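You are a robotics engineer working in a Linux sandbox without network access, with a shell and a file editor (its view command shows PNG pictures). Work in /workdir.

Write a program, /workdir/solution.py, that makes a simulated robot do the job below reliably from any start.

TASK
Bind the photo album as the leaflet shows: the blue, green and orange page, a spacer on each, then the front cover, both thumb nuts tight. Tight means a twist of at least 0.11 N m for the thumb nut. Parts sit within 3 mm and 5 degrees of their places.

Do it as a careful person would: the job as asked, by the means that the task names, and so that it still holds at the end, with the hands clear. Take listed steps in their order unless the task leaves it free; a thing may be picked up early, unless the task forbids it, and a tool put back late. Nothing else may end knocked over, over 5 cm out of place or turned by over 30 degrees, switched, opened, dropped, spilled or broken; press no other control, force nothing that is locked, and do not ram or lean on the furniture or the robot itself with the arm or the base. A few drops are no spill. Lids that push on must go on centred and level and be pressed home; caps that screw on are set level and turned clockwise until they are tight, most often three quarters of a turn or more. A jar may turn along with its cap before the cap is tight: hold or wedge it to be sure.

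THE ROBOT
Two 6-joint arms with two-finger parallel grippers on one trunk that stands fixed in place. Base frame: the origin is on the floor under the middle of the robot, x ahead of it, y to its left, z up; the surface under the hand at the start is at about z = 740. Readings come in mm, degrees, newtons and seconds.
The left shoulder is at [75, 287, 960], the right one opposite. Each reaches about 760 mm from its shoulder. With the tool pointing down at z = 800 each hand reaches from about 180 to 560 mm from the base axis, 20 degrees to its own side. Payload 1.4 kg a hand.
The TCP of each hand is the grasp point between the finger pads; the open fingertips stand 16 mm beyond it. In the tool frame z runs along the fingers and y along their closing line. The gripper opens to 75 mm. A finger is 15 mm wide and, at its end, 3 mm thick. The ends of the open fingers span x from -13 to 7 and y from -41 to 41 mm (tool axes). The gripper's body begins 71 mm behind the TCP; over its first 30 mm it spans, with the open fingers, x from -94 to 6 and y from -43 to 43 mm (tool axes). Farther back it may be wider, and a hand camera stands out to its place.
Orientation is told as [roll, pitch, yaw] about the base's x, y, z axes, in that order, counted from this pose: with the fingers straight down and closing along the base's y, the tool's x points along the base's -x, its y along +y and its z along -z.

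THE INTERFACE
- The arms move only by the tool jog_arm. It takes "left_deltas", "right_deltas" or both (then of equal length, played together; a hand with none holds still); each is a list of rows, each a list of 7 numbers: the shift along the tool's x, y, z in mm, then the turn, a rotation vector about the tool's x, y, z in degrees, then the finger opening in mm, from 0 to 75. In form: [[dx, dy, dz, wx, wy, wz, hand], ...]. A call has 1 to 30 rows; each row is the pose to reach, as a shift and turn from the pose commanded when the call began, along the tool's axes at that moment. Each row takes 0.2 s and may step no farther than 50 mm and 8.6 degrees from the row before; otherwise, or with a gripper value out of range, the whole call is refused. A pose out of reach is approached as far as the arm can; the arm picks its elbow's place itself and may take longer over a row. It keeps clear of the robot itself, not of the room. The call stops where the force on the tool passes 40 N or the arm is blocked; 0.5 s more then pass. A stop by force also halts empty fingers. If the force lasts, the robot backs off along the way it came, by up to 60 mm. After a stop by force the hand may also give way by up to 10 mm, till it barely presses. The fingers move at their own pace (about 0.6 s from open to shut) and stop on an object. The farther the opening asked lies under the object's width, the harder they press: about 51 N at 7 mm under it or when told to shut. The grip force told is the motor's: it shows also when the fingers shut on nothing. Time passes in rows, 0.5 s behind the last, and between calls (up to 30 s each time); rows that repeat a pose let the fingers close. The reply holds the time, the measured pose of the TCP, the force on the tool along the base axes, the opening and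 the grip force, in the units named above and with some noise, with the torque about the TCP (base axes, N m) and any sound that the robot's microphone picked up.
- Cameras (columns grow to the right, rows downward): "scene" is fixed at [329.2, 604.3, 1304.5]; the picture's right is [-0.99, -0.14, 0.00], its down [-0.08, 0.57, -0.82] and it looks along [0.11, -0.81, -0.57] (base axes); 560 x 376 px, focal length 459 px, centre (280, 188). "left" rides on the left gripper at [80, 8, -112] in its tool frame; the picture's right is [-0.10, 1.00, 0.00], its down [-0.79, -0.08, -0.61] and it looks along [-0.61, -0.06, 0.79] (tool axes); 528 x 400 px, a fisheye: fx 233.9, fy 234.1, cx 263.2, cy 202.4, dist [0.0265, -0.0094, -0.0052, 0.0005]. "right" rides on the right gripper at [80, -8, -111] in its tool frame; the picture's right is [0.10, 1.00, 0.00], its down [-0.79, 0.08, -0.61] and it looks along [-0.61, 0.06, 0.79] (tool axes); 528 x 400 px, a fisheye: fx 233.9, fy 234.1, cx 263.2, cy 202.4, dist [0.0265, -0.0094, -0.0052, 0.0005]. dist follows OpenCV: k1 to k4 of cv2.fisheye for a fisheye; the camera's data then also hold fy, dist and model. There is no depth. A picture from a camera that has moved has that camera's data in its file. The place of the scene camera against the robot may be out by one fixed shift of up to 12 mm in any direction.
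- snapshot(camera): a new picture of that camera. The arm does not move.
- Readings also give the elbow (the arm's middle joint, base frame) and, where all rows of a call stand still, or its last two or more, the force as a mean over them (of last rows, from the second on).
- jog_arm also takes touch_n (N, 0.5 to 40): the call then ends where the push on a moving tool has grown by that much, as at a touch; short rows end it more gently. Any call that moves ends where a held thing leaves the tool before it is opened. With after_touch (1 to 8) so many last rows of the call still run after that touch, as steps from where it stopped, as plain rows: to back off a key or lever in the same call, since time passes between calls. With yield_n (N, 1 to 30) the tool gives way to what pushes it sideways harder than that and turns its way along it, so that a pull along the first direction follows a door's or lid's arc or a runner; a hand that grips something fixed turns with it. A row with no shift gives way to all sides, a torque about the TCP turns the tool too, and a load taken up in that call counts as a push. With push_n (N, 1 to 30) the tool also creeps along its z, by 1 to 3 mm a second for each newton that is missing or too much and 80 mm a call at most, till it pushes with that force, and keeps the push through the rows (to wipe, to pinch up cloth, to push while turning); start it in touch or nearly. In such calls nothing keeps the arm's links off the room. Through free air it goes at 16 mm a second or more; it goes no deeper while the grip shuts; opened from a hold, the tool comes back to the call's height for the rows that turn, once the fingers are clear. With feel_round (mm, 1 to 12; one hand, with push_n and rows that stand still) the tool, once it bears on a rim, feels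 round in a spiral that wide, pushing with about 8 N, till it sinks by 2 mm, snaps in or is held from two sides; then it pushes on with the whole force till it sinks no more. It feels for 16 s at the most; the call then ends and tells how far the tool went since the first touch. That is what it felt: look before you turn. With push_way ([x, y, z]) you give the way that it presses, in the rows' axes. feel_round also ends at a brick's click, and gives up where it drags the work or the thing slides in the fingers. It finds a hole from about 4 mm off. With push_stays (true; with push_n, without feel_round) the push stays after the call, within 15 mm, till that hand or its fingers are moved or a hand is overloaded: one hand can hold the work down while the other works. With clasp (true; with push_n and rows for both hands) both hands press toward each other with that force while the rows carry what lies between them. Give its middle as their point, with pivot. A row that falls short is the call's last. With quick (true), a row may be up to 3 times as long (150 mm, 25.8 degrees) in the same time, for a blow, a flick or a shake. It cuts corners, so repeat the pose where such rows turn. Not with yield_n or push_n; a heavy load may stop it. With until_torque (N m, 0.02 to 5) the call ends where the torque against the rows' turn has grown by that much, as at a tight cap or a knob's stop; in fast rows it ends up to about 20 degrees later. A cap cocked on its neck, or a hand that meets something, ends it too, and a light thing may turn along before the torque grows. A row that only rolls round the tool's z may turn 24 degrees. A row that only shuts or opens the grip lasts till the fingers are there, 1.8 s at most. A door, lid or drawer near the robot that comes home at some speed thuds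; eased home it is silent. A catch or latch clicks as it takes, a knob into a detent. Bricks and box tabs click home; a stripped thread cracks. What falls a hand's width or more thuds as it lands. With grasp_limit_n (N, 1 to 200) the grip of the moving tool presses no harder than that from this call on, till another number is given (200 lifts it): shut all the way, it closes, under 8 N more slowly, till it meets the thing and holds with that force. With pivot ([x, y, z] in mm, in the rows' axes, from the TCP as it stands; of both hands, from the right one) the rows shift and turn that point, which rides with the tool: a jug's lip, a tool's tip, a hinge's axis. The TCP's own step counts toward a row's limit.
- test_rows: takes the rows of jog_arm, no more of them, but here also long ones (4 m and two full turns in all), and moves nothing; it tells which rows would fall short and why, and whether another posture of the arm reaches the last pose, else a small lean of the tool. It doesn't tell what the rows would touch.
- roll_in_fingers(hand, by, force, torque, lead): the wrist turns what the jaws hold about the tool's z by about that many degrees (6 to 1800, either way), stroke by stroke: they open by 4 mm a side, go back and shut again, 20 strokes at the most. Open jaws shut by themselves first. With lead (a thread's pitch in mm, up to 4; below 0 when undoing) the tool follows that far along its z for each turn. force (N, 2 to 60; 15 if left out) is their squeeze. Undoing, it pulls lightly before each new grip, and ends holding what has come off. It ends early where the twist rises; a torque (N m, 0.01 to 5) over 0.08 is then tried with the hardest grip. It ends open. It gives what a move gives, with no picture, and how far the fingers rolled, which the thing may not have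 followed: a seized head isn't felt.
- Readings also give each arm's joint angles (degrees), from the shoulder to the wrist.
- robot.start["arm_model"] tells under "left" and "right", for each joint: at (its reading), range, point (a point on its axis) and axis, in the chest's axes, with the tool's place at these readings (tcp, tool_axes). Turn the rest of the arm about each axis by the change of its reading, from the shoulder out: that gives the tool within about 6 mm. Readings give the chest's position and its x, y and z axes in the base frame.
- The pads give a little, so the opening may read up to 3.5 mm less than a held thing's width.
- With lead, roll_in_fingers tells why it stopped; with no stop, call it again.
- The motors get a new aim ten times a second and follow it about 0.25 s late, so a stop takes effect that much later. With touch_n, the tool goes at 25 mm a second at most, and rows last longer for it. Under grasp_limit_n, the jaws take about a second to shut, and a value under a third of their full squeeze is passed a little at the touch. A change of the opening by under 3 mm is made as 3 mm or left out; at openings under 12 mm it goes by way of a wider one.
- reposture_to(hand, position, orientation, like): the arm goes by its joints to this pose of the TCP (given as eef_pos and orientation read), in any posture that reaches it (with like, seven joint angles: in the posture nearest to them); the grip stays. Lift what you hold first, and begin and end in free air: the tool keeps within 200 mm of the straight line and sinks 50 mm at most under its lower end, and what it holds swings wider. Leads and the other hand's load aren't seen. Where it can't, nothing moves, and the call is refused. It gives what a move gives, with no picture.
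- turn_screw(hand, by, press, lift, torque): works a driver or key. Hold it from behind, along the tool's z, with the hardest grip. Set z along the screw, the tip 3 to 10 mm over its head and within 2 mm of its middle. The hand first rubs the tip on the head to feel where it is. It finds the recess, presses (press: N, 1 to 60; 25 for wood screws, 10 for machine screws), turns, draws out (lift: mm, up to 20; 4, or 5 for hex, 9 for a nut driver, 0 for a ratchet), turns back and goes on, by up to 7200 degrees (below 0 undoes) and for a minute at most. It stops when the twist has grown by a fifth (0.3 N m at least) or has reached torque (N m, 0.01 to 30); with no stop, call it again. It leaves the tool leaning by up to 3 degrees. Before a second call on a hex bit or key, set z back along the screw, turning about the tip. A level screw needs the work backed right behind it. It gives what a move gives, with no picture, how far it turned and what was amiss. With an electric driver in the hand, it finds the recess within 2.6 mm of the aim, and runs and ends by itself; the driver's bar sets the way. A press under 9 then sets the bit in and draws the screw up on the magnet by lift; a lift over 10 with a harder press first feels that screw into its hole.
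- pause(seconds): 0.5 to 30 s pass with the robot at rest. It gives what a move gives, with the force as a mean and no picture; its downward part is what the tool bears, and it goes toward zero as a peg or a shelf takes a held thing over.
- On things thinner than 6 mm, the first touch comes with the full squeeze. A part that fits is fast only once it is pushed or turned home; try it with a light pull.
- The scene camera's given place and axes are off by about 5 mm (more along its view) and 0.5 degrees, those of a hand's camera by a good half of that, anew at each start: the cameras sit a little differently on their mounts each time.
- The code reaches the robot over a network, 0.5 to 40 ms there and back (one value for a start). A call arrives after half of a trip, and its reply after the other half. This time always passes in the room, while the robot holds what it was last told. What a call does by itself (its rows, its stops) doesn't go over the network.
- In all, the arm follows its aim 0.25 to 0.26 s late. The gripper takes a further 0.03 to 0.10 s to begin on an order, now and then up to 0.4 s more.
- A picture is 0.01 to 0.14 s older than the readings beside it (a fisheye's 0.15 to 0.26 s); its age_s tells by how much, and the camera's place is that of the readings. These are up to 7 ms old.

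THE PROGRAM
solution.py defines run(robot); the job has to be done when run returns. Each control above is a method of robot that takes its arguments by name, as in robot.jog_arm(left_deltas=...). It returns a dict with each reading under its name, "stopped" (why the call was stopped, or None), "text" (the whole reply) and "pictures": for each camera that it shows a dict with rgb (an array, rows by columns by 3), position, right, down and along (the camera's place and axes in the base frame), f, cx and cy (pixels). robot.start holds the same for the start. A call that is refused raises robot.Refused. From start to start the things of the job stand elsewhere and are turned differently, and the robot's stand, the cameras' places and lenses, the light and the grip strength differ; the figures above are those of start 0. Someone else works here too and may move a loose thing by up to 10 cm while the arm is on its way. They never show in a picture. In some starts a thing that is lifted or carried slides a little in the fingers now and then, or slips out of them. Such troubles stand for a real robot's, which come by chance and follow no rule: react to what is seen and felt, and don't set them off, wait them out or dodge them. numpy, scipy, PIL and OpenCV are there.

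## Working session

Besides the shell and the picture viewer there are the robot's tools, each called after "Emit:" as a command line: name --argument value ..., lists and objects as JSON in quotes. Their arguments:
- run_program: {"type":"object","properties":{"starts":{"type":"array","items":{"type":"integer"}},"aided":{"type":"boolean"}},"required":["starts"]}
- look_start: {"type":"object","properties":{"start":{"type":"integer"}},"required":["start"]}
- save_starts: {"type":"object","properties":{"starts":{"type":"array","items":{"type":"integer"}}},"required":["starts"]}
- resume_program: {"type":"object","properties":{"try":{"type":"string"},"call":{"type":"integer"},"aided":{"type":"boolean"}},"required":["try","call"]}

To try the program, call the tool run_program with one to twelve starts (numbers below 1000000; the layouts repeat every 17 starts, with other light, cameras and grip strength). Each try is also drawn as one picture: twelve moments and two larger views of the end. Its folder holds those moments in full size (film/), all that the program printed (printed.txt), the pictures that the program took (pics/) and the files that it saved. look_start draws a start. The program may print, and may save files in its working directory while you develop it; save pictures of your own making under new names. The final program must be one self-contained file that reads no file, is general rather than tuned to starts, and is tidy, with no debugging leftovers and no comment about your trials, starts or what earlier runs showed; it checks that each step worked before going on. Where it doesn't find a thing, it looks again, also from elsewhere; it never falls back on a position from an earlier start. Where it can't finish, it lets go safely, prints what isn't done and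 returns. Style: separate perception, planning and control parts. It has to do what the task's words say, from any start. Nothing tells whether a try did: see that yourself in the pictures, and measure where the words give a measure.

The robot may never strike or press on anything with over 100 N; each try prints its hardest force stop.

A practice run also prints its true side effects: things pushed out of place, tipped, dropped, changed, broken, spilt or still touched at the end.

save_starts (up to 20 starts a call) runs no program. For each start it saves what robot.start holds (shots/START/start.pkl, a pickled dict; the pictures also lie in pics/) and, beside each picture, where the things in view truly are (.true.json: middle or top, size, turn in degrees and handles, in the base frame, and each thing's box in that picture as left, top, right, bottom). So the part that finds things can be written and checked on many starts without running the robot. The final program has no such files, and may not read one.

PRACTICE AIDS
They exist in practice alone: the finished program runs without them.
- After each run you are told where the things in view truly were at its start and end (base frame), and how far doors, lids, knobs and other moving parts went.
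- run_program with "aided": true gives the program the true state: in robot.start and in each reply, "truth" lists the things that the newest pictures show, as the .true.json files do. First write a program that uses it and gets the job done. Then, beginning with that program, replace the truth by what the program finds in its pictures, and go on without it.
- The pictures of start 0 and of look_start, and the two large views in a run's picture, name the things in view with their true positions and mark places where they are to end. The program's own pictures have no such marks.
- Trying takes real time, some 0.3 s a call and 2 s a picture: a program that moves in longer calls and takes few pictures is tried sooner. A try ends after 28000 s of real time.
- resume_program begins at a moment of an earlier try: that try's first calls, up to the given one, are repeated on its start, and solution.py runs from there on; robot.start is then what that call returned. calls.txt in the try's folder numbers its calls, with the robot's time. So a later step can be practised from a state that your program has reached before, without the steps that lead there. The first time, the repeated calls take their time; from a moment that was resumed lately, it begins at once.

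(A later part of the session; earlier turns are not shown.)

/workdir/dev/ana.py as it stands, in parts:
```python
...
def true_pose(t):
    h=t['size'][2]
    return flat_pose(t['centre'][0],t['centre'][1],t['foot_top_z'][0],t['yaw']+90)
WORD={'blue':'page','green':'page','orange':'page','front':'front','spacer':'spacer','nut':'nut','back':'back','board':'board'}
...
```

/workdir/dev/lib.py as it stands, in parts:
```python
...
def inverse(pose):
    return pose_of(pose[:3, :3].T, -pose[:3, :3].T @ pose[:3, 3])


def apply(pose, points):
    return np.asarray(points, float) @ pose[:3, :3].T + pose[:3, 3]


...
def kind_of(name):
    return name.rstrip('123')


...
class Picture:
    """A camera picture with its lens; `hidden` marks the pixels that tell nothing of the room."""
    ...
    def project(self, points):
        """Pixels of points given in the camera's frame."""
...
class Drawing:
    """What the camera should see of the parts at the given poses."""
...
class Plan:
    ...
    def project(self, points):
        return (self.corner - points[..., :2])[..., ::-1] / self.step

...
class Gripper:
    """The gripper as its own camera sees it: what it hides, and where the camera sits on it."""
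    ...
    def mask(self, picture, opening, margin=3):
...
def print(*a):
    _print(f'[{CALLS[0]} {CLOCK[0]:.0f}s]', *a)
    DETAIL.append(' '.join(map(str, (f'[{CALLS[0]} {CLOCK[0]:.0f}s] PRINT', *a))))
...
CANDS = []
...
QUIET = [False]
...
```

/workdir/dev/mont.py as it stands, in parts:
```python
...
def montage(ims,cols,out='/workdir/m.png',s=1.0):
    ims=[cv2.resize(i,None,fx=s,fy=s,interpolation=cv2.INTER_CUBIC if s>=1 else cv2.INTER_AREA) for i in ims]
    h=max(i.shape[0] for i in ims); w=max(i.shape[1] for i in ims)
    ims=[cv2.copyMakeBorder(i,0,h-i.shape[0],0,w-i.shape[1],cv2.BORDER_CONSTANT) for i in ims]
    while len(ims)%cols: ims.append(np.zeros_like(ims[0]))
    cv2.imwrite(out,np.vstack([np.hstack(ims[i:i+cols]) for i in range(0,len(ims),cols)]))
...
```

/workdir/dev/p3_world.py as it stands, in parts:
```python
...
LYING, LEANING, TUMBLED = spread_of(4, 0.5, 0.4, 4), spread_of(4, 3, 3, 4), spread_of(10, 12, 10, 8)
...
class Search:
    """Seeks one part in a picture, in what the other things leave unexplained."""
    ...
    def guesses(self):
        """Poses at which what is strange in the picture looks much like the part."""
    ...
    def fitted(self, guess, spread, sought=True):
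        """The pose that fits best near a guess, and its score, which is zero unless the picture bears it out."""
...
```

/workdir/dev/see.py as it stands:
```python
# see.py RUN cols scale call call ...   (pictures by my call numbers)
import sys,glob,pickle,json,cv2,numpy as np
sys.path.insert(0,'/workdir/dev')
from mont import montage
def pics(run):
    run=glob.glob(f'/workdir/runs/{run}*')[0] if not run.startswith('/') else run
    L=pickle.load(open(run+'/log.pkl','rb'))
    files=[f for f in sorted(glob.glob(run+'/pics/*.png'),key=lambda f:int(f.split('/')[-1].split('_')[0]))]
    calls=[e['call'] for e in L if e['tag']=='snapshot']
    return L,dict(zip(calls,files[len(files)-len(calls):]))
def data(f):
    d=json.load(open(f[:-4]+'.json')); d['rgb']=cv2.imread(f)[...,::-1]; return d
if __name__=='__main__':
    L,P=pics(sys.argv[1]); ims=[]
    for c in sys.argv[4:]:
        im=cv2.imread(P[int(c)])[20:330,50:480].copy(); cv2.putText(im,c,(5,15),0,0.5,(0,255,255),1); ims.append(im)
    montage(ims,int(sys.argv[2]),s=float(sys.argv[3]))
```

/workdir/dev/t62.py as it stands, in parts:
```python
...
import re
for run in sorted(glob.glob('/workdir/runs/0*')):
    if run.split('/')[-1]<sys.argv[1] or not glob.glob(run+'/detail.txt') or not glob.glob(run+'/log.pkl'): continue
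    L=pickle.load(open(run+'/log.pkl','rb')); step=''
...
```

Emit:
run_program --starts '[204,205,206,207,210,211,212,216,218,220]' --aided true

```text
start 204: the program ran to its end; ended at 897 s after 399 calls; force stops 0; side effects: none; picture: runs/021_start204/film.png
truly, at the start (base frame, mm): album page middle [562.0, -70.0, 762.0], turned -90.0 degrees; album spacer middle [414.0, -205.0, 753.0], turned -90.0 degrees; album page middle [562.0, 135.0, 762.0], turned -90.0 degrees; album spacer middle [414.0, -255.0, 753.0], turned -90.0 degrees; album page middle [412.0, 135.0, 762.0], turned -90.0 degrees; album spacer middle [414.0, -305.0, 753.0], turned -90.0 degrees; front cover middle [562.0, -260.0, 763.0], turned -90.0 degrees; thumb nut middle [379.0, -365.0, 755.0], turned -90.0 degrees; thumb nut middle [439.0, -365.0, 755.0], turned -90.0 degrees; back cover middle [414.0, -70.0, 775.0], turned -90.0 degrees; photo album project board middle [484.0, -80.0, 748.0], turned -90.0 degrees
truly, at the end (base frame, mm): album page middle [415.0, -70.0, 759.0], turned -90.0 degrees; album spacer middle [414.0, -6.0, 760.0], turned -90.0 degrees; album page middle [415.0, -70.0, 771.0], turned -90.0 degrees; album spacer middle [415.0, -6.0, 772.0], turned -90.0 degrees; album page middle [415.0, -70.0, 783.0], turned -91.0 degrees; album spacer middle [416.0, -6.0, 784.0], turned -90.0 degrees; front cover middle [416.0, -70.0, 796.0], turned -90.0 degrees; thumb nut middle [382.0, -5.0, 799.0], turned -114.0 degrees; thumb nut middle [448.0, -6.0, 799.0], turned -39.0 degrees; back cover middle [414.0, -70.0, 775.0], turned -91.0 degrees; yellow rainbow t-shirt middle [594.0, -599.0, 773.0], its own corners (two of the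 hem, then the upper outer ends) [[528.0, -602.0, 741.0], [584.0, -604.0, 741.0], [622.0, -698.0, 741.0], [536.0, -521.0, 746.0]], the middle of its top edge [677.0, -605.0, 742.0], 20% lying open; photo album project board middle [484.0, -80.0, 748.0], turned -90.0 degrees
[58 103s] Trying to put on spacer1: dropped on purpose
[194 423s] Trying to put on front: dropped on purpose
[307 682s] Trying to put on nut2: dropped on purpose
[329 735s] Trying to put on nut2: the right arm stopped in row 6 (right hand): the held thing left the tool; the commanded pose is now the measured one
[399 897s] The album is bound.

start 205: the program ran to its end; ended at 977 s after 444 calls; force stops 0; side effects: none; picture: runs/021_start205/film.png
truly, at the start (base frame, mm): album page middle [512.0, 30.0, 762.0], turned -90.0 degrees; album spacer middle [364.0, -105.0, 753.0], turned -90.0 degrees; album page middle [512.0, 235.0, 762.0], turned -90.0 degrees; album spacer middle [364.0, -155.0, 753.0], turned -90.0 degrees; album page middle [362.0, 235.0, 762.0], turned -90.0 degrees; album spacer middle [364.0, -205.0, 753.0], turned -90.0 degrees; front cover middle [512.0, -160.0, 763.0], turned -90.0 degrees; thumb nut middle [329.0, -265.0, 755.0], turned -90.0 degrees; thumb nut middle [389.0, -265.0, 755.0], turned -90.0 degrees; back cover middle [364.0, 30.0, 775.0], turned -90.0 degrees; photo album project board middle [434.0, 20.0, 748.0], turned -90.0 degrees
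truly, at the end (base frame, mm): album page middle [365.0, 29.0, 759.0], turned -91.0 degrees; album spacer middle [365.0, 93.0, 760.0], turned -91.0 degrees; album page middle [365.0, 29.0, 771.0], turned -90.0 degrees; album spacer middle [365.0, 93.0, 772.0], turned -90.0 degrees; album page middle [364.0, 29.0, 783.0], turned -90.0 degrees; album spacer middle [365.0, 93.0, 784.0], turned -91.0 degrees; front cover middle [365.0, 29.0, 796.0], turned -90.0 degrees; thumb nut middle [332.0, 94.0, 799.0], turned -65.0 degrees; thumb nut middle [391.0, 146.0, 758.0], turned -121.0 degrees; yellow rainbow t-shirt middle [544.0, -499.0, 773.0], its own corners (two of the hem, then the upper outer ends) [[478.0, -502.0, 741.0], [534.0, -504.0, 741.0], [572.0, -598.0, 741.0], [486.0, -421.0, 746.0]], the middle of its top edge [627.0, -505.0, 742.0], 20% lying open; back cover middle [364.0, 29.0, 775.0], turned -90.0 degrees
[59 111s] Trying to put on spacer1: dropped on purpose
[202 421s] Trying to put on front: dropped on purpose
[310 670s] Trying to put on nut2: dropped on purpose
[354 770s] Trying to put on nut2: nut2 does not go on
[367 797s] Trying to put on nut2: the grip on nut2 is 11 mm wide
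[377 826s] Trying to put on nut2: the grip on nut2 is 12 mm wide
[392 867s] Trying to put on nut2: the left hand has come down on something
[435 959s] Trying to put on nut2: nut2 does not go on
[444 977s] Not done: put on nut2, tighten nut2, try nut1 once more

start 206: the program ran to its end; ended at 825 s after 385 calls; force stops 0; side effects: none; picture: runs/021_start206/film.png
truly, at the start (base frame, mm): album page middle [462.0, -20.0, 762.0], turned -90.0 degrees; album spacer middle [314.0, -155.0, 753.0], turned -90.0 degrees; album page middle [462.0, 185.0, 762.0], turned -90.0 degrees; album spacer middle [314.0, -205.0, 753.0], turned -90.0 degrees; album page middle [312.0, 185.0, 762.0], turned -90.0 degrees; album spacer middle [314.0, -255.0, 753.0], turned -90.0 degrees; front cover middle [462.0, -210.0, 763.0], turned -90.0 degrees; thumb nut middle [279.0, -315.0, 755.0], turned -90.0 degrees; thumb nut middle [339.0, -315.0, 755.0], turned -90.0 degrees; back cover middle [314.0, -20.0, 775.0], turned -90.0 degrees; photo album project board middle [384.0, -30.0, 748.0], turned -90.0 degrees; photo album leaflet middle [669.0, -125.0, 873.0], turned -90.0 degrees
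truly, at the end (base frame, mm): album page middle [314.0, -21.0, 759.0], turned -91.0 degrees; album spacer middle [315.0, 44.0, 760.0], turned -91.0 degrees; album page middle [314.0, -21.0, 771.0], turned -91.0 degrees; album spacer middle [316.0, 44.0, 772.0], turned -91.0 degrees; album page middle [314.0, -20.0, 783.0], turned -91.0 degrees; front cover middle [315.0, -20.0, 796.0], turned -90.0 degrees; thumb nut middle [282.0, 44.0, 799.0], turned -110.0 degrees; thumb nut middle [348.0, 43.0, 799.0], turned -98.0 degrees; yellow rainbow t-shirt middle [494.0, -549.0, 773.0], its own corners (two of the hem, then the upper outer ends) [[428.0, -552.0, 741.0], [484.0, -554.0, 741.0], [522.0, -647.0, 741.0], [436.0, -471.0, 746.0]], the middle of its top edge [577.0, -555.0, 742.0], 20% lying open; back cover middle [314.0, -20.0, 775.0], turned -91.0 degrees; photo album project board middle [384.0, -30.0, 748.0], turned -90.0 degrees
[32 52s] Trying to put on blue: dropped on purpose
[72 143s] Trying to put on spacer1: dropped on purpose
[231 476s] Trying to put on nut1: dropped on purpose
[385 825s] The album is bound.

start 207: the program ran to its end; ended at 1047 s after 468 calls; force stops 0; side effects: none; picture: runs/021_start207/film.png
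truly, at the start (base frame, mm): album page middle [562.0, 80.0, 762.0], turned -90.0 degrees; album spacer middle [414.0, -55.0, 753.0], turned -90.0 degrees; album page middle [562.0, 285.0, 762.0], turned -90.0 degrees; album spacer middle [414.0, -105.0, 753.0], turned -90.0 degrees; album page middle [412.0, 285.0, 762.0], turned -90.0 degrees; album spacer middle [414.0, -155.0, 753.0], turned -90.0 degrees; front cover middle [562.0, -110.0, 763.0], turned -90.0 degrees; thumb nut middle [379.0, -215.0, 755.0], turned -90.0 degrees; thumb nut middle [454.0, -198.0, 755.0], turned 169.0 degrees; back cover middle [414.0, 80.0, 775.0], turned -90.0 degrees; photo album project board middle [484.0, 70.0, 748.0], turned -90.0 degrees; yellow rainbow t-shirt middle [594.0, -449.0, 773.0], its own corners (two of the hem, then the upper outer ends) [[528.0, -452.0, 741.0], [584.0, -454.0, 741.0], [622.0, -548.0, 741.0], [536.0, -371.0, 746.0]], the middle of its top edge [677.0, -455.0, 742.0], 20% lying open
truly, at the end (base frame, mm): album page middle [415.0, 80.0, 759.0], turned -90.0 degrees; album spacer middle [415.0, 144.0, 760.0], turned -91.0 degrees; album page middle [414.0, 80.0, 771.0], turned -91.0 degrees; album spacer middle [415.0, 144.0, 772.0], turned -91.0 degrees; album page middle [414.0, 80.0, 783.0], turned -91.0 degrees; front cover middle [414.0, 80.0, 796.0], turned -91.0 degrees; thumb nut middle [382.0, 144.0, 799.0], turned -146.0 degrees; thumb nut middle [448.0, 144.0, 799.0], turned 115.0 degrees; yellow rainbow t-shirt middle [594.0, -449.0, 773.0], its own corners (two of the hem, then the upper outer ends) [[528.0, -452.0, 741.0], [584.0, -454.0, 741.0], [622.0, -548.0, 741.0], [536.0, -371.0, 746.0]], the middle of its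 top edge [677.0, -455.0, 742.0], 20% lying open; back cover middle [414.0, 80.0, 775.0], turned -91.0 degrees; photo album project board middle [484.0, 70.0, 748.0], turned -90.0 degrees
[37 64s] Trying to put on blue: dropped on purpose
[67 137s] Trying to put on spacer1: spacer1 is not where it should be
[84 182s] Trying to put on spacer1: dropped on purpose
[183 394s] Trying to put on orange: dropped on purpose
[468 1047s] The album is bound.

start 210: the program ran to its end; ended at 923 s after 430 calls; force stops 0; side effects: none; picture: runs/021_start210/film.png
truly, at the start (base frame, mm): album page middle [462.0, 80.0, 762.0], turned -90.0 degrees; album spacer middle [314.0, -55.0, 753.0], turned -90.0 degrees; album page middle [462.0, 285.0, 762.0], turned -90.0 degrees; album spacer middle [314.0, -105.0, 753.0], turned -90.0 degrees; album page middle [312.0, 285.0, 762.0], turned -90.0 degrees; album spacer middle [314.0, -155.0, 753.0], turned -90.0 degrees; front cover middle [462.0, -110.0, 763.0], turned -90.0 degrees; thumb nut middle [279.0, -215.0, 755.0], turned -90.0 degrees; thumb nut middle [332.0, -207.0, 755.0], turned -136.0 degrees; back cover middle [314.0, 80.0, 775.0], turned -90.0 degrees; photo album project board middle [384.0, 70.0, 748.0], turned -90.0 degrees; photo album leaflet middle [643.0, -12.0, 873.0], turned -89.0 degrees
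truly, at the end (base frame, mm): album page middle [315.0, 79.0, 759.0], turned -90.0 degrees; album spacer middle [315.0, 143.0, 760.0], turned -90.0 degrees; album page middle [315.0, 79.0, 771.0], turned -90.0 degrees; album spacer middle [315.0, 143.0, 772.0], turned -90.0 degrees; album page middle [315.0, 79.0, 783.0], turned -90.0 degrees; front cover middle [314.0, 79.0, 796.0], turned -91.0 degrees; thumb nut middle [282.0, 144.0, 799.0], turned -15.0 degrees; thumb nut middle [348.0, 143.0, 799.0], turned 111.0 degrees; yellow rainbow t-shirt middle [494.0, -449.0, 773.0], its own corners (two of the hem, then the upper outer ends) [[428.0, -452.0, 741.0], [484.0, -454.0, 741.0], [522.0, -547.0, 741.0], [436.0, -371.0, 746.0]], the middle of its top edge [577.0, -455.0, 742.0], 20% lying open; back cover middle [314.0, 80.0, 775.0], turned -91.0 degrees; photo album project board middle [384.0, 70.0, 748.0], turned -90.0 degrees
[31 54s] Trying to put on blue: the left arm stopped in row 6 (left hand): the held thing left the tool; the commanded pose is now the measured one
[46 94s] Trying to put on blue: dropped on purpose
[234 487s] Trying to put on nut1: dropped on purpose
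[320 683s] Trying to put on nut2: dropped on purpose
[430 923s] The album is bound.

start 211: the program ran to its end; ended at 1016 s after 460 calls; force stops 0; side effects: none; picture: runs/021_start211/film.png
truly, at the start (base frame, mm): album page middle [562.0, 130.0, 762.0], turned -90.0 degrees; album spacer middle [414.0, -5.0, 753.0], turned -90.0 degrees; album page middle [562.0, 335.0, 762.0], turned -90.0 degrees; album spacer middle [414.0, -55.0, 753.0], turned -90.0 degrees; album page middle [412.0, 335.0, 762.0], turned -90.0 degrees; album spacer middle [414.0, -105.0, 753.0], turned -90.0 degrees; front cover middle [562.0, -60.0, 763.0], turned -90.0 degrees; thumb nut middle [379.0, -165.0, 755.0], turned -90.0 degrees; thumb nut middle [439.0, -165.0, 755.0], turned -90.0 degrees; back cover middle [414.0, 130.0, 775.0], turned -90.0 degrees; photo album project board middle [484.0, 120.0, 748.0], turned -90.0 degrees; yellow rainbow t-shirt middle [594.0, -399.0, 773.0], its own corners (two of the hem, then the upper outer ends) [[528.0, -402.0, 741.0], [584.0, -404.0, 741.0], [622.0, -498.0, 741.0], [536.0, -321.0, 746.0]], the middle of its top edge [677.0, -405.0, 742.0], 20% lying open
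truly, at the end (base frame, mm): album page middle [414.0, 131.0, 759.0], turned -91.0 degrees; album spacer middle [415.0, 195.0, 760.0], turned -91.0 degrees; album page middle [414.0, 131.0, 771.0], turned -91.0 degrees; album spacer middle [415.0, 195.0, 772.0], turned -91.0 degrees; album page middle [414.0, 130.0, 783.0], turned -91.0 degrees; front cover middle [414.0, 130.0, 796.0], turned -91.0 degrees; thumb nut middle [382.0, 194.0, 799.0], turned -131.0 degrees; thumb nut middle [448.0, 194.0, 799.0], turned -151.0 degrees; back cover middle [414.0, 130.0, 775.0], turned -91.0 degrees; yellow rainbow t-shirt middle [594.0, -399.0, 773.0], its own corners (two of the hem, then the upper outer ends) [[528.0, -402.0, 741.0], [584.0, -404.0, 741.0], [622.0, -498.0, 741.0], [536.0, -321.0, 746.0]], the middle of its top edge [677.0, -405.0, 742.0], 20% lying open; photo album project board middle [484.0, 120.0, 748.0], turned -90.0 degrees
[33 54s] Trying to put on blue: dropped on purpose
[68 132s] Trying to put on spacer1: dropped on purpose
[78 166s] Trying to put on spacer1: spacer1 is not where it should be
[369 821s] Trying to put on nut2: dropped on purpose
[460 1016s] The album is bound.

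start 212: the program ran to its end; ended at 1011 s after 455 calls; force stops 0; side effects: none; picture: runs/021_start212/film.png
truly, at the start (base frame, mm): album page middle [512.0, 80.0, 762.0], turned -90.0 degrees; album spacer middle [364.0, -55.0, 753.0], turned -90.0 degrees; album page middle [512.0, 285.0, 762.0], turned -90.0 degrees; album spacer middle [364.0, -105.0, 753.0], turned -90.0 degrees; album page middle [362.0, 285.0, 762.0], turned -90.0 degrees; album spacer middle [364.0, -155.0, 753.0], turned -90.0 degrees; front cover middle [505.0, -96.0, 763.0], turned 78.0 degrees; thumb nut middle [329.0, -215.0, 755.0], turned -90.0 degrees; thumb nut middle [389.0, -215.0, 755.0], turned -90.0 degrees; back cover middle [364.0, 80.0, 775.0], turned -90.0 degrees; photo album project board middle [434.0, 70.0, 748.0], turned -90.0 degrees
truly, at the end (base frame, mm): album page middle [365.0, 80.0, 759.0], turned -90.0 degrees; album spacer middle [365.0, 144.0, 760.0], turned -90.0 degrees; album page middle [365.0, 80.0, 771.0], turned -90.0 degrees; album spacer middle [365.0, 144.0, 772.0], turned -90.0 degrees; album page middle [364.0, 80.0, 783.0], turned -90.0 degrees; album spacer middle [365.0, 144.0, 784.0], turned -90.0 degrees; front cover middle [364.0, 80.0, 796.0], turned -91.0 degrees; thumb nut middle [332.0, 145.0, 799.0], turned -111.0 degrees; thumb nut middle [398.0, 144.0, 799.0], turned -128.0 degrees; yellow rainbow t-shirt middle [544.0, -449.0, 773.0], its own corners (two of the hem, then the upper outer ends) [[478.0, -452.0, 741.0], [534.0, -454.0, 741.0], [572.0, -547.0, 741.0], [487.0, -371.0, 746.0]], the middle of its top edge [627.0, -455.0, 742.0], 20% lying open; back cover middle [364.0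, 80.0, 775.0], turned -91.0 degrees; photo album project board middle [434.0, 70.0, 748.0], turned -90.0 degrees
[124 246s] Trying to put on orange: the left arm stopped in row 7 (left hand): the held thing left the tool; the commanded pose is now the measured one
[167 338s] Trying to put on spacer3: dropped on purpose
[208 441s] Trying to put on front: dropped on purpose
[266 589s] Trying to put on nut1: dropped on purpose
[455 1011s] The album is bound.

start 216: the program ran to its end; ended at 897 s after 290 calls; force stops 0; side effects: none; picture: runs/021_start216/film.png
truly, at the start (base frame, mm): album page middle [562.0, -20.0, 762.0], turned -90.0 degrees; album spacer middle [414.0, -155.0, 753.0], turned -90.0 degrees; album page middle [562.0, 185.0, 762.0], turned -90.0 degrees; album spacer middle [414.0, -205.0, 753.0], turned -90.0 degrees; album page middle [412.0, 185.0, 762.0], turned -90.0 degrees; album spacer middle [414.0, -255.0, 753.0], turned -90.0 degrees; front cover middle [562.0, -210.0, 763.0], turned -90.0 degrees; thumb nut middle [379.0, -315.0, 755.0], turned -90.0 degrees; thumb nut middle [439.0, -315.0, 755.0], turned -90.0 degrees; back cover middle [414.0, -20.0, 775.0], turned -90.0 degrees; photo album project board middle [484.0, -30.0, 748.0], turned -90.0 degrees
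truly, at the end (base frame, mm): album page middle [414.0, -20.0, 759.0], turned -90.0 degrees; album spacer middle [415.0, 44.0, 760.0], turned -90.0 degrees; album page middle [413.0, -19.0, 771.0], turned -90.0 degrees; album spacer middle [414.0, 45.0, 772.0], turned -90.0 degrees; album page middle [413.0, -19.0, 783.0], turned -91.0 degrees; album spacer middle [415.0, -27.0, 793.0], turned -88.0 degrees; front cover middle [562.0, -210.0, 763.0], turned -90.0 degrees; thumb nut middle [379.0, -315.0, 755.0], turned -90.0 degrees; thumb nut middle [439.0, -315.0, 755.0], turned -90.0 degrees; yellow rainbow t-shirt middle [594.0, -549.0, 773.0], its own corners (two of the hem, then the upper outer ends) [[528.0, -552.0, 741.0], [584.0, -554.0, 741.0], [622.0, -648.0, 741.0], [536.0, -471.0, 746.0]], the middle of its top edge [677.0, -555.0, 742.0], 20% lying open
[31 76s] Trying to put on blue: dropped on purpose
[124 310s] Trying to put on spacer2: dropped on purpose
[204 478s] Trying to put on spacer3: dropped on purpose
[213 510s] Trying to put on spacer3: the board is not where it was
[241 659s] Trying to put on spacer3: spacer3 is not where it should be
[261 766s] Trying to put on spacer3: spacer3 is not where it should be
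[275 836s] Trying to put on spacer3: spacer3 is not where it should be
[286 888s] Trying to put on spacer3: spacer3 is not where it should be
[290 897s] Not done: put on spacer3, put on front, put on nut1, tighten nut1, put on nut2, tighten nut2, try nut1 once more

start 218: the program ran to its end; ended at 1018 s after 465 calls; force stops 0; side effects: none; picture: runs/021_start218/film.png
truly, at the start (base frame, mm): album page middle [462.0, 30.0, 762.0], turned -90.0 degrees; album spacer middle [314.0, -105.0, 753.0], turned -90.0 degrees; album page middle [462.0, 235.0, 762.0], turned -90.0 degrees; album spacer middle [314.0, -155.0, 753.0], turned -90.0 degrees; album page middle [312.0, 235.0, 762.0], turned -90.0 degrees; album spacer middle [314.0, -205.0, 753.0], turned -90.0 degrees; front cover middle [473.0, -173.0, 763.0], turned 65.0 degrees; thumb nut middle [279.0, -265.0, 755.0], turned -90.0 degrees; thumb nut middle [339.0, -265.0, 755.0], turned -90.0 degrees; back cover middle [314.0, 30.0, 775.0], turned -90.0 degrees; photo album project board middle [384.0, 20.0, 748.0], turned -90.0 degrees; photo album leaflet middle [671.0, 47.0, 873.0], turned -90.0 degrees
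truly, at the end (base frame, mm): album page middle [315.0, 29.0, 759.0], turned -91.0 degrees; album spacer middle [316.0, 93.0, 760.0], turned -91.0 degrees; album page middle [315.0, 30.0, 771.0], turned -91.0 degrees; album spacer middle [315.0, 93.0, 772.0], turned -91.0 degrees; album page middle [314.0, 29.0, 783.0], turned -91.0 degrees; front cover middle [315.0, 30.0, 796.0], turned -90.0 degrees; thumb nut middle [282.0, 94.0, 799.0], turned -90.0 degrees; thumb nut middle [348.0, 93.0, 799.0], turned -46.0 degrees; yellow rainbow t-shirt middle [494.0, -499.0, 773.0], its own corners (two of the hem, then the upper outer ends) [[428.0, -502.0, 741.0], [484.0, -504.0, 741.0], [522.0, -597.0, 741.0], [436.0, -421.0, 746.0]], the middle of its top edge [577.0, -505.0, 742.0], 20% lying open; back cover middle [314.0, 30.0, 775.0], turned -91.0 degrees
[160 324s] Trying to put on orange: dropped on purpose
[196 402s] Trying to put on spacer3: dropped on purpose
[283 609s] Trying to put on nut1: dropped on purpose
[367 806s] Trying to put on nut2: the right arm stopped in row 6 (right hand): the held thing left the tool; the commanded pose is now the measured one
[465 1018s] The album is bound.

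start 220: the program ran to its end; ended at 2151 s after 858 calls; force stops 0; side effects: none; picture: runs/021_start220/film.png
truly, at the start (base frame, mm): album page middle [462.0, 30.0, 762.0], turned -90.0 degrees; album spacer middle [314.0, -105.0, 753.0], turned -90.0 degrees; album page middle [462.0, 235.0, 762.0], turned -90.0 degrees; album spacer middle [314.0, -155.0, 753.0], turned -90.0 degrees; album page middle [312.0, 235.0, 762.0], turned -90.0 degrees; album spacer middle [314.0, -205.0, 753.0], turned -90.0 degrees; front cover middle [462.0, -160.0, 763.0], turned -90.0 degrees; thumb nut middle [296.0, -275.0, 755.0], turned -67.0 degrees; thumb nut middle [339.0, -265.0, 755.0], turned -90.0 degrees; back cover middle [314.0, 30.0, 775.0], turned -90.0 degrees; photo album project board middle [384.0, 20.0, 748.0], turned -90.0 degrees; photo album leaflet middle [655.0, 68.0, 873.0], turned -89.0 degrees
truly, at the end (base frame, mm): album page middle [315.0, 29.0, 759.0], turned -89.0 degrees; album spacer middle [315.0, 93.0, 760.0], turned -89.0 degrees; album page middle [316.0, 29.0, 770.0], turned -89.0 degrees; album spacer middle [314.0, 93.0, 772.0], turned -89.0 degrees; album page middle [315.0, 29.0, 782.0], turned -89.0 degrees; front cover middle [315.0, 29.0, 795.0], turned -88.0 degrees; thumb nut middle [281.0, 92.0, 799.0], turned 26.0 degrees; thumb nut middle [340.0, -266.0, 755.0], turned -90.0 degrees; yellow rainbow t-shirt middle [494.0, -499.0, 773.0], its own corners (two of the hem, then the upper outer ends) [[428.0, -502.0, 741.0], [484.0, -504.0, 741.0], [522.0, -597.0, 741.0], [436.0, -421.0, 746.0]], the middle of its top edge [577.0, -505.0, 742.0], 20% lying open; back cover middle [315.0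, 29.0, 775.0], turned -89.0 degrees
[31 51s] Trying to put on blue: the left arm stopped in row 9 (left hand): the held thing left the tool; the commanded pose is now the measured one
[46 92s] Trying to put on blue: dropped on purpose
[91 191s] Trying to put on spacer1: dropped on purpose
[260 550s] Trying to put on nut1: dropped on purpose
[858 2151s] Not done: tighten nut1, put on nut2, tighten nut2, try nut1 once more
```

```bash
cd /workdir/dev; cat > t63.py <<'E'
# t63.py RUN word a b : changes in the truth of things along the calls
from ana import *
L,P=pics(sys.argv[1]); word=sys.argv[2]; a,b=map(int,sys.argv[3:5]); last=None
for i,e in enumerate(L):
    if a<=e['call']<=b and e['tag']=='jog':
        T=e['reply'].get('truth',[])
        now=[(*map(int,t['centre']),int(t['tilt'])) for t in T if word in t['name']]
        if now!=last: print(e['call'],e['pose'][:3,3].round(0),round(e['opening'],1),*now)
        last=now
E
python t63.py 021_start205 nut 305 444 | cut -c8-120 | awk 'NR%1==0' | head -60; python t63.py 021_start220 nut 255 300 | cut -c8-120
```

```text
305 [ 392. -262.  766.] 18.8 (332, 94, 799, 0) (389, -265, 755, 0)
307 [ 393. -261.  849.] 18.8 (332, 94, 799, 0) (389, -266, 837, 0)
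308 [326. -86. 793.] 23.7 (332, 94, 799, 0) (336, -96, 758, 90)
324 [338. -94. 767.] 19.3 (332, 94, 799, 0) (336, -97, 758, 90)
326 [339. -94. 850.] 19.3 (332, 94, 799, 0) (336, -96, 841, 90)
327 [411.  96. 829.] 19.3 (332, 94, 799, 0) (409, 91, 822, 90)
329 [394.  97. 821.] 19.3 (332, 94, 799, 0) (394, 94, 812, 90)
331 [395.  96. 822.] 19.3 (332, 94, 799, 0) (394, 93, 813, 90)
333 [395.  95. 819.] 19.3 (332, 94, 799, 0) (395, 93, 810, 90)
335 [396.  94. 820.] 19.3 (332, 94, 799, 0) (396, 92, 810, 89)
337 [398.  94. 850.] 19.3 (332, 94, 799, 0) (397, 92, 840, 89)
338 [411.  97. 828.] 19.3 (332, 94, 799, 0) (410, 93, 819, 90)
340 [395.  96. 823.] 19.3 (332, 94, 799, 0) (395, 93, 813, 89)
342 [394.  96. 819.] 19.3 (332, 94, 799, 0) (394, 94, 810, 90)
344 [397.  95. 820.] 19.3 (332, 94, 799, 0) (397, 92, 810, 89)
346 [397.  94. 850.] 19.3 (332, 94, 799, 0) (397, 92, 840, 89)
347 [412.  96. 830.] 19.3 (332, 94, 799, 0) (411, 93, 820, 90)
349 [395.  97. 822.] 19.3 (332, 94, 799, 0) (394, 94, 813, 90)
351 [396.  96. 820.] 19.3 (332, 94, 799, 0) (395, 94, 810, 89)
353 [397.  96. 820.] 19.3 (332, 94, 799, 0) (396, 91, 810, 89)
355 [396.  94. 820.] 19.3 (332, 94, 799, 0) (396, 92, 810, 89)
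356 [396.  94. 849.] 19.3 (332, 94, 799, 0) (396, 92, 839, 90)
357 [391. 148. 774.] 19.3 (332, 94, 799, 0) (392, 146, 765, 90)
358 [392. 148. 768.] 19.3 (332, 94, 799, 0) (393, 146, 758, 90)
367 [394. 150. 768.] 11.4 (332, 94, 799, 0) (390, 144, 759, 90)
369 [394. 150. 768.] 23.4 (332, 94, 799, 0) (390, 144, 758, 90)
377 [392. 147. 768.] 11.5 (332, 94, 799, 0) (392, 140, 759, 90)
378 [392. 147. 768.] 11.5 (332, 94, 799, 0) (392, 140, 758, 90)
405 [395. 142. 849.] 19.2 (332, 94, 799, 0) (393, 140, 840, 90)
406 [413.  97. 826.] 19.2 (332, 94, 799, 0) (410, 94, 817, 90)
408 [397.  97. 822.] 19.2 (332, 94, 799, 0) (394, 94, 814, 90)
410 [398.  96. 818.] 19.2 (332, 94, 799, 0) (395, 94, 810, 90)
412 [399.  95. 819.] 19.2 (332, 94, 799, 0) (397, 92, 810, 89)
414 [400.  94. 850.] 19.2 (332, 94, 799, 0) (398, 91, 841, 89)
415 [414.  96. 830.] 19.2 (332, 94, 799, 0) (411, 93, 821, 90)
417 [397.  96. 822.] 19.2 (332, 94, 799, 0) (395, 93, 814, 90)
419 [397.  96. 821.] 19.2 (332, 94, 799, 0) (394, 93, 812, 90)
421 [397.  96. 818.] 19.2 (332, 94, 799, 0) (395, 93, 810, 90)
423 [398.  95. 819.] 19.2 (332, 94, 799, 0) (396, 92, 810, 89)
425 [399.  94. 849.] 19.2 (332, 94, 799, 0) (397, 92, 840, 89)
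426 [414.  96. 830.] 19.2 (332, 94, 799, 0) (411, 93, 821, 90)
428 [396.  97. 821.] 19.2 (332, 94, 799, 0) (394, 94, 813, 90)
432 [397.  96. 819.] 19.2 (332, 94, 799, 0) (394, 93, 810, 90)
434 [399.  95. 819.] 19.2 (332, 94, 799, 0) (396, 92, 810, 89)
437 [400.  94. 850.] 19.2 (332, 94, 799, 0) (398, 91, 841, 89)
438 [394. 148. 775.] 19.2 (332, 94, 799, 0) (392, 145, 767, 90)
439 [392. 148. 766.] 19.2 (332, 94, 799, 0) (391, 146, 758, 90)
255 [ 271. -274.  768.] 17.4 (296, -275, 755, 0) (339, -265, 755, 0)
257 [ 272. -274.  849.] 17.4 (296, -275, 836, 0) (339, -265, 755, 0)
258 [ 276. -143.  849.] 24.4 (308, -175, 755, 180) (339, -265, 755, 0)
271 [ 285. -175.  767.] 17.4 (308, -174, 755, 179) (339, -265, 755, 0)
273 [ 287. -174.  850.] 17.4 (309, -174, 839, 179) (339, -265, 755, 0)
274 [279. 109. 827.] 17.4 (290, 107, 813, 178) (339, -265, 755, 0)
276 [271.  94. 823.] 17.4 (283, 93, 810, 180) (339, -265, 755, 0)
278 [268.  95. 823.] 17.4 (280, 95, 809, 179) (339, -265, 755, 0)
280 [271.  94. 823.] 17.4 (282, 93, 810, 179) (339, -265, 755, 0)
282 [271.  95. 821.] 17.4 (282, 94, 807, 179) (339, -265, 755, 0)
284 [270.  95. 816.] 17.4 (281, 94, 803, 179) (339, -265, 755, 0)
286 [270.  96. 814.] 17.4 (282, 93, 801, 179) (339, -265, 755, 0)
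287 [270.  95. 815.] 34.4 (282, 93, 799, 180) (339, -265, 755, 0)
298 [272.  96. 814.] 18.5 (281, 93, 799, 179) (339, -265, 755, 0)
299 [272.  96. 815.] 18.5 (282, 93, 799, 179) (339, -265, 755, 0)
300 [272.  95. 814.] 18.5 (281, 93, 799, 179) (339, -265, 755, 0)
```

```bash
cd /workdir; awk '/^\[260 /{f=1} f' runs/021_start220/detail.txt | grep -v "candidate\|settled\|look\|grasp miss" | cut -c1-170 | head -56
```

```text
[260 550s] PRINT Trying to put on nut1: dropped on purpose
[262 552s] ===== put on nut1
[264 554s] found nut1 [ 283.88 -172.86  749.01] -2.31 0.0 moved [  8.63 -29.83 -81.17  -0.65   0.52 -20.66]
[264 554s] carry right 1.8 direct [269.72  94.73 793.  ] -2.41 lean 7.0 heading 57.69 57.59
[271 577s] closed 17.4
[277 591s] holes [ 1.36 -0.94  4.08] slid [ 0.  0.  0.  0.  0. -0.]
[279 595s] holes [-2.01  0.67  3.81] slid [ 0.  0.  0.  0.  0. -0.]
[281 599s] holes [ 0.32 -0.83  4.14] slid [ 0.  0.  0.  0.  0. -0.]
[283 603s] holes [ 0.14 -0.24  1.7 ] slid [ 0.  0.  0.  0.  0. -0.]
[285 606s] in [-0.67 -0.06 -2.88]
[289 613s] placed [ 0.03 -0.02  7.5 ]
[289 613s] checkpoint
[289 613s] ===== tighten nut1
[289 613s] turning left 0 45 -135
[303 640s] loose [-0.01  0.03] [ 0.06 -0.05  0.   -0.02 -0.01]
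[305 644s] stroke False -134.73 18.8 0.04 [([281.0, 93.0, 799.0], 44.0, 179)]
[307 650s] stroke False -134.92 18.8 0.05 [([281.0, 93.0, 799.0], -131.0, 179)]
[309 656s] stroke False -134.83 18.5 0.01 [([282.0, 93.0, 799.0], 56.0, 179)]
[311 662s] stroke False -134.91 17.4 0.06 [([282.0, 93.0, 799.0], -108.0, 179)]
[313 668s] stroke False -135.02 17.4 0.03 [([281.0, 93.0, 799.0], 71.0, 178)]
[315 674s] stroke False -135.0 17.4 0.06 [([281.0, 93.0, 799.0], -109.0, 179)]
[317 680s] stroke False -134.73 17.4 0.06 [([282.0, 93.0, 799.0], 71.0, 179)]
[319 686s] stroke False -134.72 17.4 -0.01 [([282.0, 93.0, 799.0], -110.0, 179)]
[321 692s] stroke False -135.14 17.4 0.07 [([282.0, 93.0, 799.0], 71.0, 179)]
[323 698s] stroke False -134.93 17.4 0.03 [([282.0, 93.0, 799.0], -109.0, 179)]
[325 704s] stroke False -135.03 17.4 0.03 [([281.0, 94.0, 799.0], 72.0, 179)]
[327 710s] stroke False -135.11 17.4 0.08 [([281.0, 93.0, 799.0], -110.0, 178)]
[329 716s] stroke False -134.84 17.4 0.03 [([282.0, 93.0, 799.0], 71.0, 179)]
[331 722s] stroke False -135.13 17.4 0.03 [([282.0, 93.0, 799.0], -109.0, 179)]
[333 728s] stroke False -135.11 17.4 0.02 [([282.0, 93.0, 799.0], 72.0, 179)]
[335 733s] stroke False -135.11 17.4 0.04 [([282.0, 93.0, 799.0], -110.0, 179)]
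[337 739s] stroke False -135.13 17.4 0.01 [([282.0, 93.0, 799.0], 70.0, 179)]
[339 745s] stroke False -134.93 17.4 0.01 [([282.0, 93.0, 799.0], -109.0, 179)]
[341 751s] stroke False -134.91 17.4 0.0 [([282.0, 93.0, 799.0], 71.0, 178)]
[343 757s] stroke False -134.53 17.4 0.02 [([281.0, 93.0, 799.0], -110.0, 179)]
[345 763s] stroke False -134.61 17.4 0.0 [([281.0, 93.0, 799.0], 71.0, 179)]
[347 769s] stroke False -134.82 17.4 0.0 [([282.0, 93.0, 799.0], -110.0, 178)]
[349 775s] stroke False -135.02 17.4 0.07 [([281.0, 93.0, 799.0], 71.0, 179)]
[351 781s] stroke False -134.92 17.4 0.03 [([282.0, 93.0, 799.0], -110.0, 179)]
[353 787s] stroke False -135.02 17.4 0.05 [([281.0, 93.0, 799.0], 70.0, 178)]
[355 793s] stroke False -135.02 17.4 0.03 [([281.0, 93.0, 799.0], -111.0, 179)]
[357 799s] stroke False -134.62 17.4 0.02 [([281.0, 93.0, 799.0], 70.0, 179)]
[359 805s] stroke False -134.82 17.4 0.07 [([282.0, 93.0, 799.0], -108.0, 178)]
[361 811s] stroke False -134.91 17.4 0.02 [([282.0, 93.0, 799.0], 69.0, 179)]
[363 817s] stroke False -134.74 17.4 0.07 [([282.0, 93.0, 799.0], -110.0, 179)]
[365 822s] stroke False -134.82 17.4 0.04 [([282.0, 93.0, 799.0], 72.0, 178)]
[367 829s] stroke False -134.82 17.4 0.06 [([281.0, 93.0, 799.0], -111.0, 179)]
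[369 835s] stroke False -135.01 17.4 -0.02 [([282.0, 93.0, 799.0], 71.0, 178)]
[371 840s] stroke False -134.81 17.4 0.06 [([282.0, 92.0, 799.0], -109.0, 179)]
[373 846s] stroke False -134.72 17.4 0.03 [([281.0, 93.0, 799.0], 72.0, 178)]
[375 852s] stroke False -134.92 17.4 -0.02 [([282.0, 92.0, 799.0], -109.0, 179)]
[377 858s] stroke False -134.92 17.4 0.01 [([282.0, 92.0, 799.0], 70.0, 179)]
[379 864s] stroke False -135.03 17.4 0.05 [([282.0, 92.0, 799.0], -108.0, 178)]
[381 870s] stroke False -134.91 17.4 0.02 [([281.0, 93.0, 799.0], 69.0, 179)]
[385 875s] nut False 7068.1 [-0.04  0.01 -1.56]
[385 875s] ===== tighten nut1
```

```bash
cd /workdir/dev; cat > t64.py <<'E'
# real slips: where the thing was before and after
from ana import *
for run in sorted(glob.glob('/workdir/runs/0*')):
    if run.split('/')[-1]<sys.argv[1] or not glob.glob(run+'/log.pkl'): continue
    L=pickle.load(open(run+'/log.pkl','rb')); J=[e for e in L if e['tag']=='jog']
    for k,e in enumerate(J):
        if 'left the tool' in (e['reply']['stopped'] or ''):
            f=lambda x:{(t['name'][6:10],*map(int,t['centre']),int(t.get('tilt',0))) for t in x['reply'].get('truth',[]) if 'shirt' not in t['name']}
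            a,b,c=f(J[k-1]),f(e),f(J[k+2])
            g=lambda A,B:[x for x in A if not any(x[0]==y[0] and np.abs(np.subtract(x[1:],y[1:])).max()<3 for y in B)]
            print(run.split('/')[-1],e['call'],e['reply']['stopped'][8:17],'of',e['rows'],J[k-1]['pose'][:3,3].round(),e['pose'][:3,3].round(),round(e['opening']),g(a,b),'->',g(c,a))
E
python t64.py 014 | cut -c8-220
```

```text
015_start170 144 in row 8  of 10 [400. 131. 777.] [401. 130. 836.] 0 [] -> []
015_start176 31 in row 10 of 10 [449.  67. 776.] [449.  69. 849.] 0 [('page', 462, 80, 762, 0)] -> [('page', 454, 83, 762, 0)]
015_start179 121 in row 8  of 21 [ 421. -115.  848.] [412. -33. 798.] 0 [('spac', 416, -106, 835, 0)] -> [('spac', 403, -27, 753, 0)]
015_start181 152 in row 9  of 25 [351. 166. 848.] [348. -37. 849.] 0 [('page', 362, 185, 834, 0)] -> [('page', 364, 33, 805, 18)]
017_start19 117 in row 11 of 11 [ 330. -258.  766.] [ 333. -258.  850.] 0 [('spac', 314, -256, 754, 0)] -> [('spac', 318, -256, 753, 0)]
017_start2 65 in row 6  of 11 [ 322. -159.  766.] [ 323. -159.  808.] 0 [] -> []
017_start36 67 in row 7  of 11 [ 325. -158.  765.] [ 327. -156.  817.] 0 [] -> []
021_start204 329 in row 6  of 6 [445.  -3. 826.] [444.  -6. 841.] 0 [] -> []
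021_start210 31 in row 6  of 10 [442.  68. 776.] [442.  67. 816.] 0 [('page', 462, 80, 762, 0)] -> [('page', 458, 80, 762, 0)]
021_start212 124 in row 7  of 10 [347. 274. 776.] [349. 274. 822.] 0 [] -> []
021_start218 367 in row 6  of 30 [ 347. -265.  850.] [ 349. -169.  850.] 0 [('nut', 338, -266, 837, 0)] -> [('nut', 337, -216, 755, 0), ('albu', 671, 47, 873, 0)]
021_start220 31 in row 9  of 10 [434.  22. 778.] [435.  22. 839.] 0 [('page', 462, 31, 762, 0)] -> [('page', 453, 33, 762, 0)]
```

```bash
cd /workdir; awk '/^\[204 /{f=1} /^\[262 /{f=0} f' runs/021_start216/detail.txt | grep -v "settled" | cut -c1-210 | awk '!/candidate/ || (++n%6==0)' | head -50
```

```text
[204 478s] PRINT Trying to put on spacer3: dropped on purpose
[206 480s] ===== put on spacer3
[209 489s]   look l cam [ 0.2 -0.3  0.6 -0.1 -0.   0.1] room 1077 0.67
[209 489s] found spacer3 [458.65 -30.33 746.79] -0.07 0.93 moved [ 54.7  -31.14 -82.17   0.31   0.95  -0.55]
[209 489s] carry right 24.87 direct [403.6   48.29 780.  ] 0.5 lean 14.0 heading -0.13 0.5
[213 510s]   look r cam [-0.3 -1.4 -0.8 -0.5  0.4  0. ] room 840 0.35 | spacer3 [ 0.1 -0.3  0.   0.  -0.  -0.1] [29.    0.13 -0.02  0.24] UNSEEN
[213 510s]   look r cam [ 2.9 -3.2 -0.3 -0.5  0.6  0.7] room 838 0.3 | spacer3 [-1.  -0.5 -0.7  0.1  0.5  0.1] [32.    0.15  0.27  0.33] UNSEEN
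[213 510s] PRINT Trying to put on spacer3: the board is not where it was
[216 518s] ===== put on spacer3
[221 532s]   look l cam [ 2.   4.  -0.1  0.1 -0.   0.2] room 976 0.62
[223 545s]   look l cam [-0.3  0.7  0.4 -0.3 -0.3 -0.1] room 852 0.6
[223 545s]   candidate back [406.91  -8.9  748.53] 0.13 1.17 [83.    0.7   0.87  0.83  0.46]
[223 545s] found back [406.91  -8.9  748.53] 0.13 1.17 moved [ 0.67  1.4  -0.48  1.12 -0.33 -0.44]
[225 559s]   look l cam [-0.   1.7  0.  -0.   0.2 -0. ] room 984 0.61
[228 576s]   look r cam [ 3.1  5.1 -1.1 -0.3  0.1 -0.2] room 1248 0.61
[230 589s]   look r cam [ 0.1  0.2 -0.1 -0.3  0.2  0.1] room 780 0.64
[230 589s]   candidate spacer3 [406.76  54.9  778.16] 0.38 0.29 [24.    0.52  0.96  0.83  0.35]
[232 600s]   look r cam [-1.1 -0.1 -0.4 -0.   0.1 -0.1] room 1026 0.62
[232 600s]   candidate spacer3 [ 510.68 -182.43  760.14] 89.26 0.02 [59.    0.48  0.9   0.68  0.67]
[234 613s]   look r cam [ 1.1  0.1  0.3 -0.  -0.1 -0. ] room 792 0.65
[236 626s]   look r cam [-1.8  1.1  0.5  0.2  0.   0.3] room 1201 0.56
[238 640s]   look r cam [ 1.9 -0.1  0.2  0.6 -0.5 -0.2] room 875 0.65
[238 640s]   candidate spacer3 [ 511.05 -216.46  760.22] 90.37 0.0 [65.    0.54  0.88  0.72  0.54]
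[238 640s] found spacer3 [ 511.15 -198.75  760.21] 90.17 0.0 moved [  50.4  -173.9    13.43    0.53   -0.9    90.16]
[238 640s] carry right 4.67 direct [406.77  55.1  780.  ] -179.87 lean 14.0 heading -89.83 0.13
[241 659s]   look r cam [-0.4 -1.8 -0.6 -0.1  0.9 -0.1] room 364 0.39 | spacer3 [-0.3  0.9 -0.   0.  -0.   0.3] [106.     0.29   0.79   0.42] UNSEEN
[241 659s]   look r cam [-0.1 -4.6 -0.6  0.1  1.  -0.2] room 367 0.43 | spacer3 [-0.3 -9.3 -0.1  0.2 -0.   0.1] [106.     0.34   0.8    0.43] UNSEEN
[241 659s] PRINT Trying to put on spacer3: spacer3 is not where it should be
[244 664s] ===== put on spacer3
[246 669s]   look r cam [ 0.7  3.6  0.2 -0.  -0.5  0.4] room 1003 0.6
[248 682s]   look r cam [-0.1  0.3 -0.7 -0.2 -0.2 -0.3] room 1166 0.61
[250 694s]   look r cam [-0.5 -0.4  0.7 -0.   0.2  0.1] room 1154 0.62
[252 706s]   look r cam [-0.1 -0.1 -0.8 -0.2  0.  -0.1] room 1195 0.58
[254 717s]   look r cam [ 1.   0.6 -0.8 -0.3 -0.1 -0. ] room 795 0.64
[254 717s]   candidate spacer3 [413.09 -75.16 745.65] 0.73 23.06 [4.   0.73 0.91 0.8  0.53]
[256 731s]   look r cam [-2.   0.7  0.8  0.2  0.   0.3] room 1217 0.56
[258 745s]   look r cam [ 1.6  0.1  0.4  0.5 -0.4 -0.2] room 900 0.64
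[258 745s]   candidate spacer3 [ 516.02 -214.88  756.  ] 90.28 1.05 [42.    0.44  0.9   0.67  0.6 ]
[258 745s]   candidate spacer3 [ 517.57 -195.35  760.21] 80.36 0.0 [52.    0.4   0.9   0.72  0.63]
[258 745s] found spacer3 [ 511.19 -192.97  760.21] 89.85 0.0 moved [ 0.03  5.78 -0.01  0.    0.   -0.31]
[258 745s] carry right 6.78 direct [406.77  55.1  780.  ] -179.87 lean 14.0 heading -90.15 0.13
[261 766s]   look r cam [-0.6 -1.5 -1.3 -0.2  0.8  0. ] room 374 0.43 | spacer3 [ 0.   0.3 -0.  -0.  -0.   0.9] [106.     0.28   0.79   0.41] UNSEEN
[261 766s]   look r cam [ -0.6 -10.4  -1.3  -0.3   0.8   0.1] room 370 0.35 | spacer3 [ 0.1 -4.4  0.1 -0.  -0.   1. ] [105.     0.27   0.79   0.41] UNSEEN
[261 766s] PRINT Trying to put on spacer3: spacer3 is not where it should be
[264 770s] ===== put on spacer3
[266 776s]   look r cam [ 0.6  0.2  0.1 -0.  -0.5 -0.2] room 1174 0.61
[268 789s]   look r cam [-0.4 -0.5  0.3 -0.   0.1  0.1] room 1180 0.6
[270 802s]   look r cam [-0.3  0.7 -0.9 -0.2 -0.   0. ] room 1224 0.58
[272 815s]   look r cam [ 0.   0.3  1.1  0.4 -0.1  0.1] room 1014 0.6
[272 815s] found spacer3 [ 511.57 -221.72  760.22] 90.94 0.0 moved [  0.38 -28.75  -0.     0.     0.     1.09]
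```

```bash
cd /workdir/dev; python see.py 021_start216 3 1.1 209 223 230; ls -t /tmp/*.png /workdir/dev/*.png /workdir/*.png 2>/dev/null | head -3; cat mont.py
```

```text
/workdir/m.png
import cv2,numpy as np,sys
def montage(ims,cols,out='/workdir/m.png',s=1.0):
    ims=[cv2.resize(i,None,fx=s,fy=s,interpolation=cv2.INTER_CUBIC if s>=1 else cv2.INTER_AREA) for i in ims]
    h=max(i.shape[0] for i in ims); w=max(i.shape[1] for i in ims)
    ims=[cv2.copyMakeBorder(i,0,h-i.shape[0],0,w-i.shape[1],cv2.BORDER_CONSTANT) for i in ims]
    while len(ims)%cols: ims.append(np.zeros_like(ims[0]))
    cv2.imwrite(out,np.vstack([np.hstack(ims[i:i+cols]) for i in range(0,len(ims),cols)]))
if __name__=='__main__':
    montage([cv2.imread(f) for f in sys.argv[3:]],int(sys.argv[1]),s=float(sys.argv[2]))
```

View /workdir/m.png

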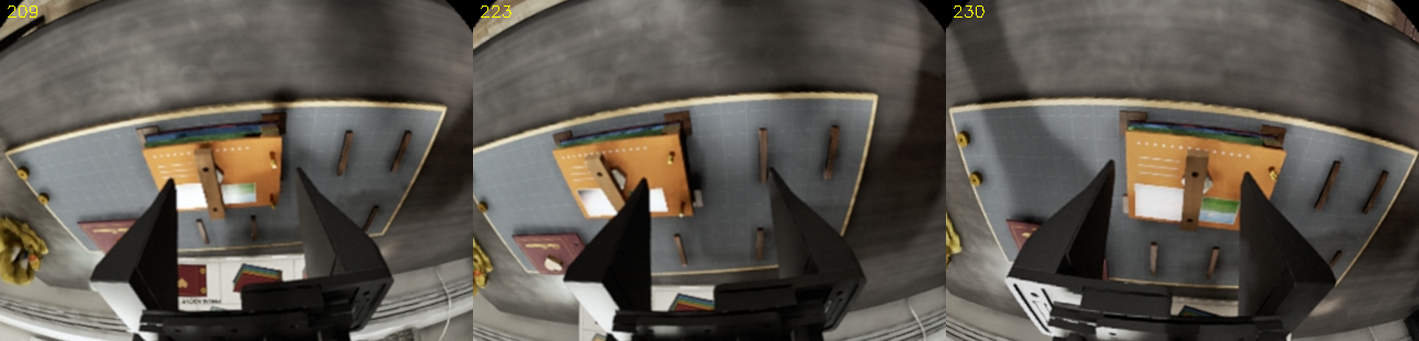

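```bash
cd /workdir/dev; export OMP_NUM_THREADS=1 OPENBLAS_NUM_THREADS=1; cat > t65.py <<'E'
# t65.py RUN NAME call... : strangeness and the fit at the true place
from ana import *
L,P=pics(sys.argv[1]); name=sys.argv[2]; QUIET[0]=True; ims=[]
for call in map(int,sys.argv[3:]):
    i=[k for k,e in enumerate(L) if e['tag']=='look' and e['call']==call][-1]; e=L[i]
    pic=Picture(data(P[call])); Gripper(e['mount']).mask(pic,e['opening'])
    T=next(x['reply']['truth'] for x in L[i:] if x['tag']=='jog')
    B=true_pose([t for t in T if 'board' in t['name']][0]); B[2,3]=749; M=e['poses']['board']@inverse(B)
    c=[M@true_pose(t) for t in T if WORD[kind_of(name)] in t['name']]
    others={k:v for k,v in e['poses'].items() if k!=name}
    p=max(c,key=lambda p:min(np.linalg.norm((p-o)[:3,3]) for o in others.values()))
    s=Search(pic,e['camera'],others,name); CANDS.clear(); m=s.fitted(p,LYING)
    print(call,p[:3,3],m.score,CANDS[0][2],[np.linalg.norm((g-p)[:2,3]).round() for g in s.guesses()])
    u=pic.project(apply(inverse(e['camera'])@p,[(15,0,9),(-15,25,-9)])).astype(int); D=Drawing(pic,e['camera'],{**others,name:p})
    print([(pic.rgb[v,w],D.rgb[v,w]) for w,v in u])
    ims+=[pic.rgb[20:300,100:430,::-1].astype(np.uint8),np.uint8(np.dstack([s.strange*255]*3))[20:300,100:430],np.uint8(s.bare.rgb[20:300,100:430,::-1])]
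montage(ims,3)
E
python t65.py 021_start216 spacer3 209 230 | sed 's/np.float64//g; s/array//g; s/, dtype=float32//g'
```

```text
Traceback (most recent call last):
  File "/workdir/dev/t65.py", line 8, in <module>
    B=true_pose([t for t in T if 'board' in t['name']][0]); B[2,3]=749; M=e['poses']['board']@inverse(B)
                ~~~~~~~~~~~~~~~~~~~~~~~~~~~~~~~~~~~~~~^^^
IndexError: list index out of range
```

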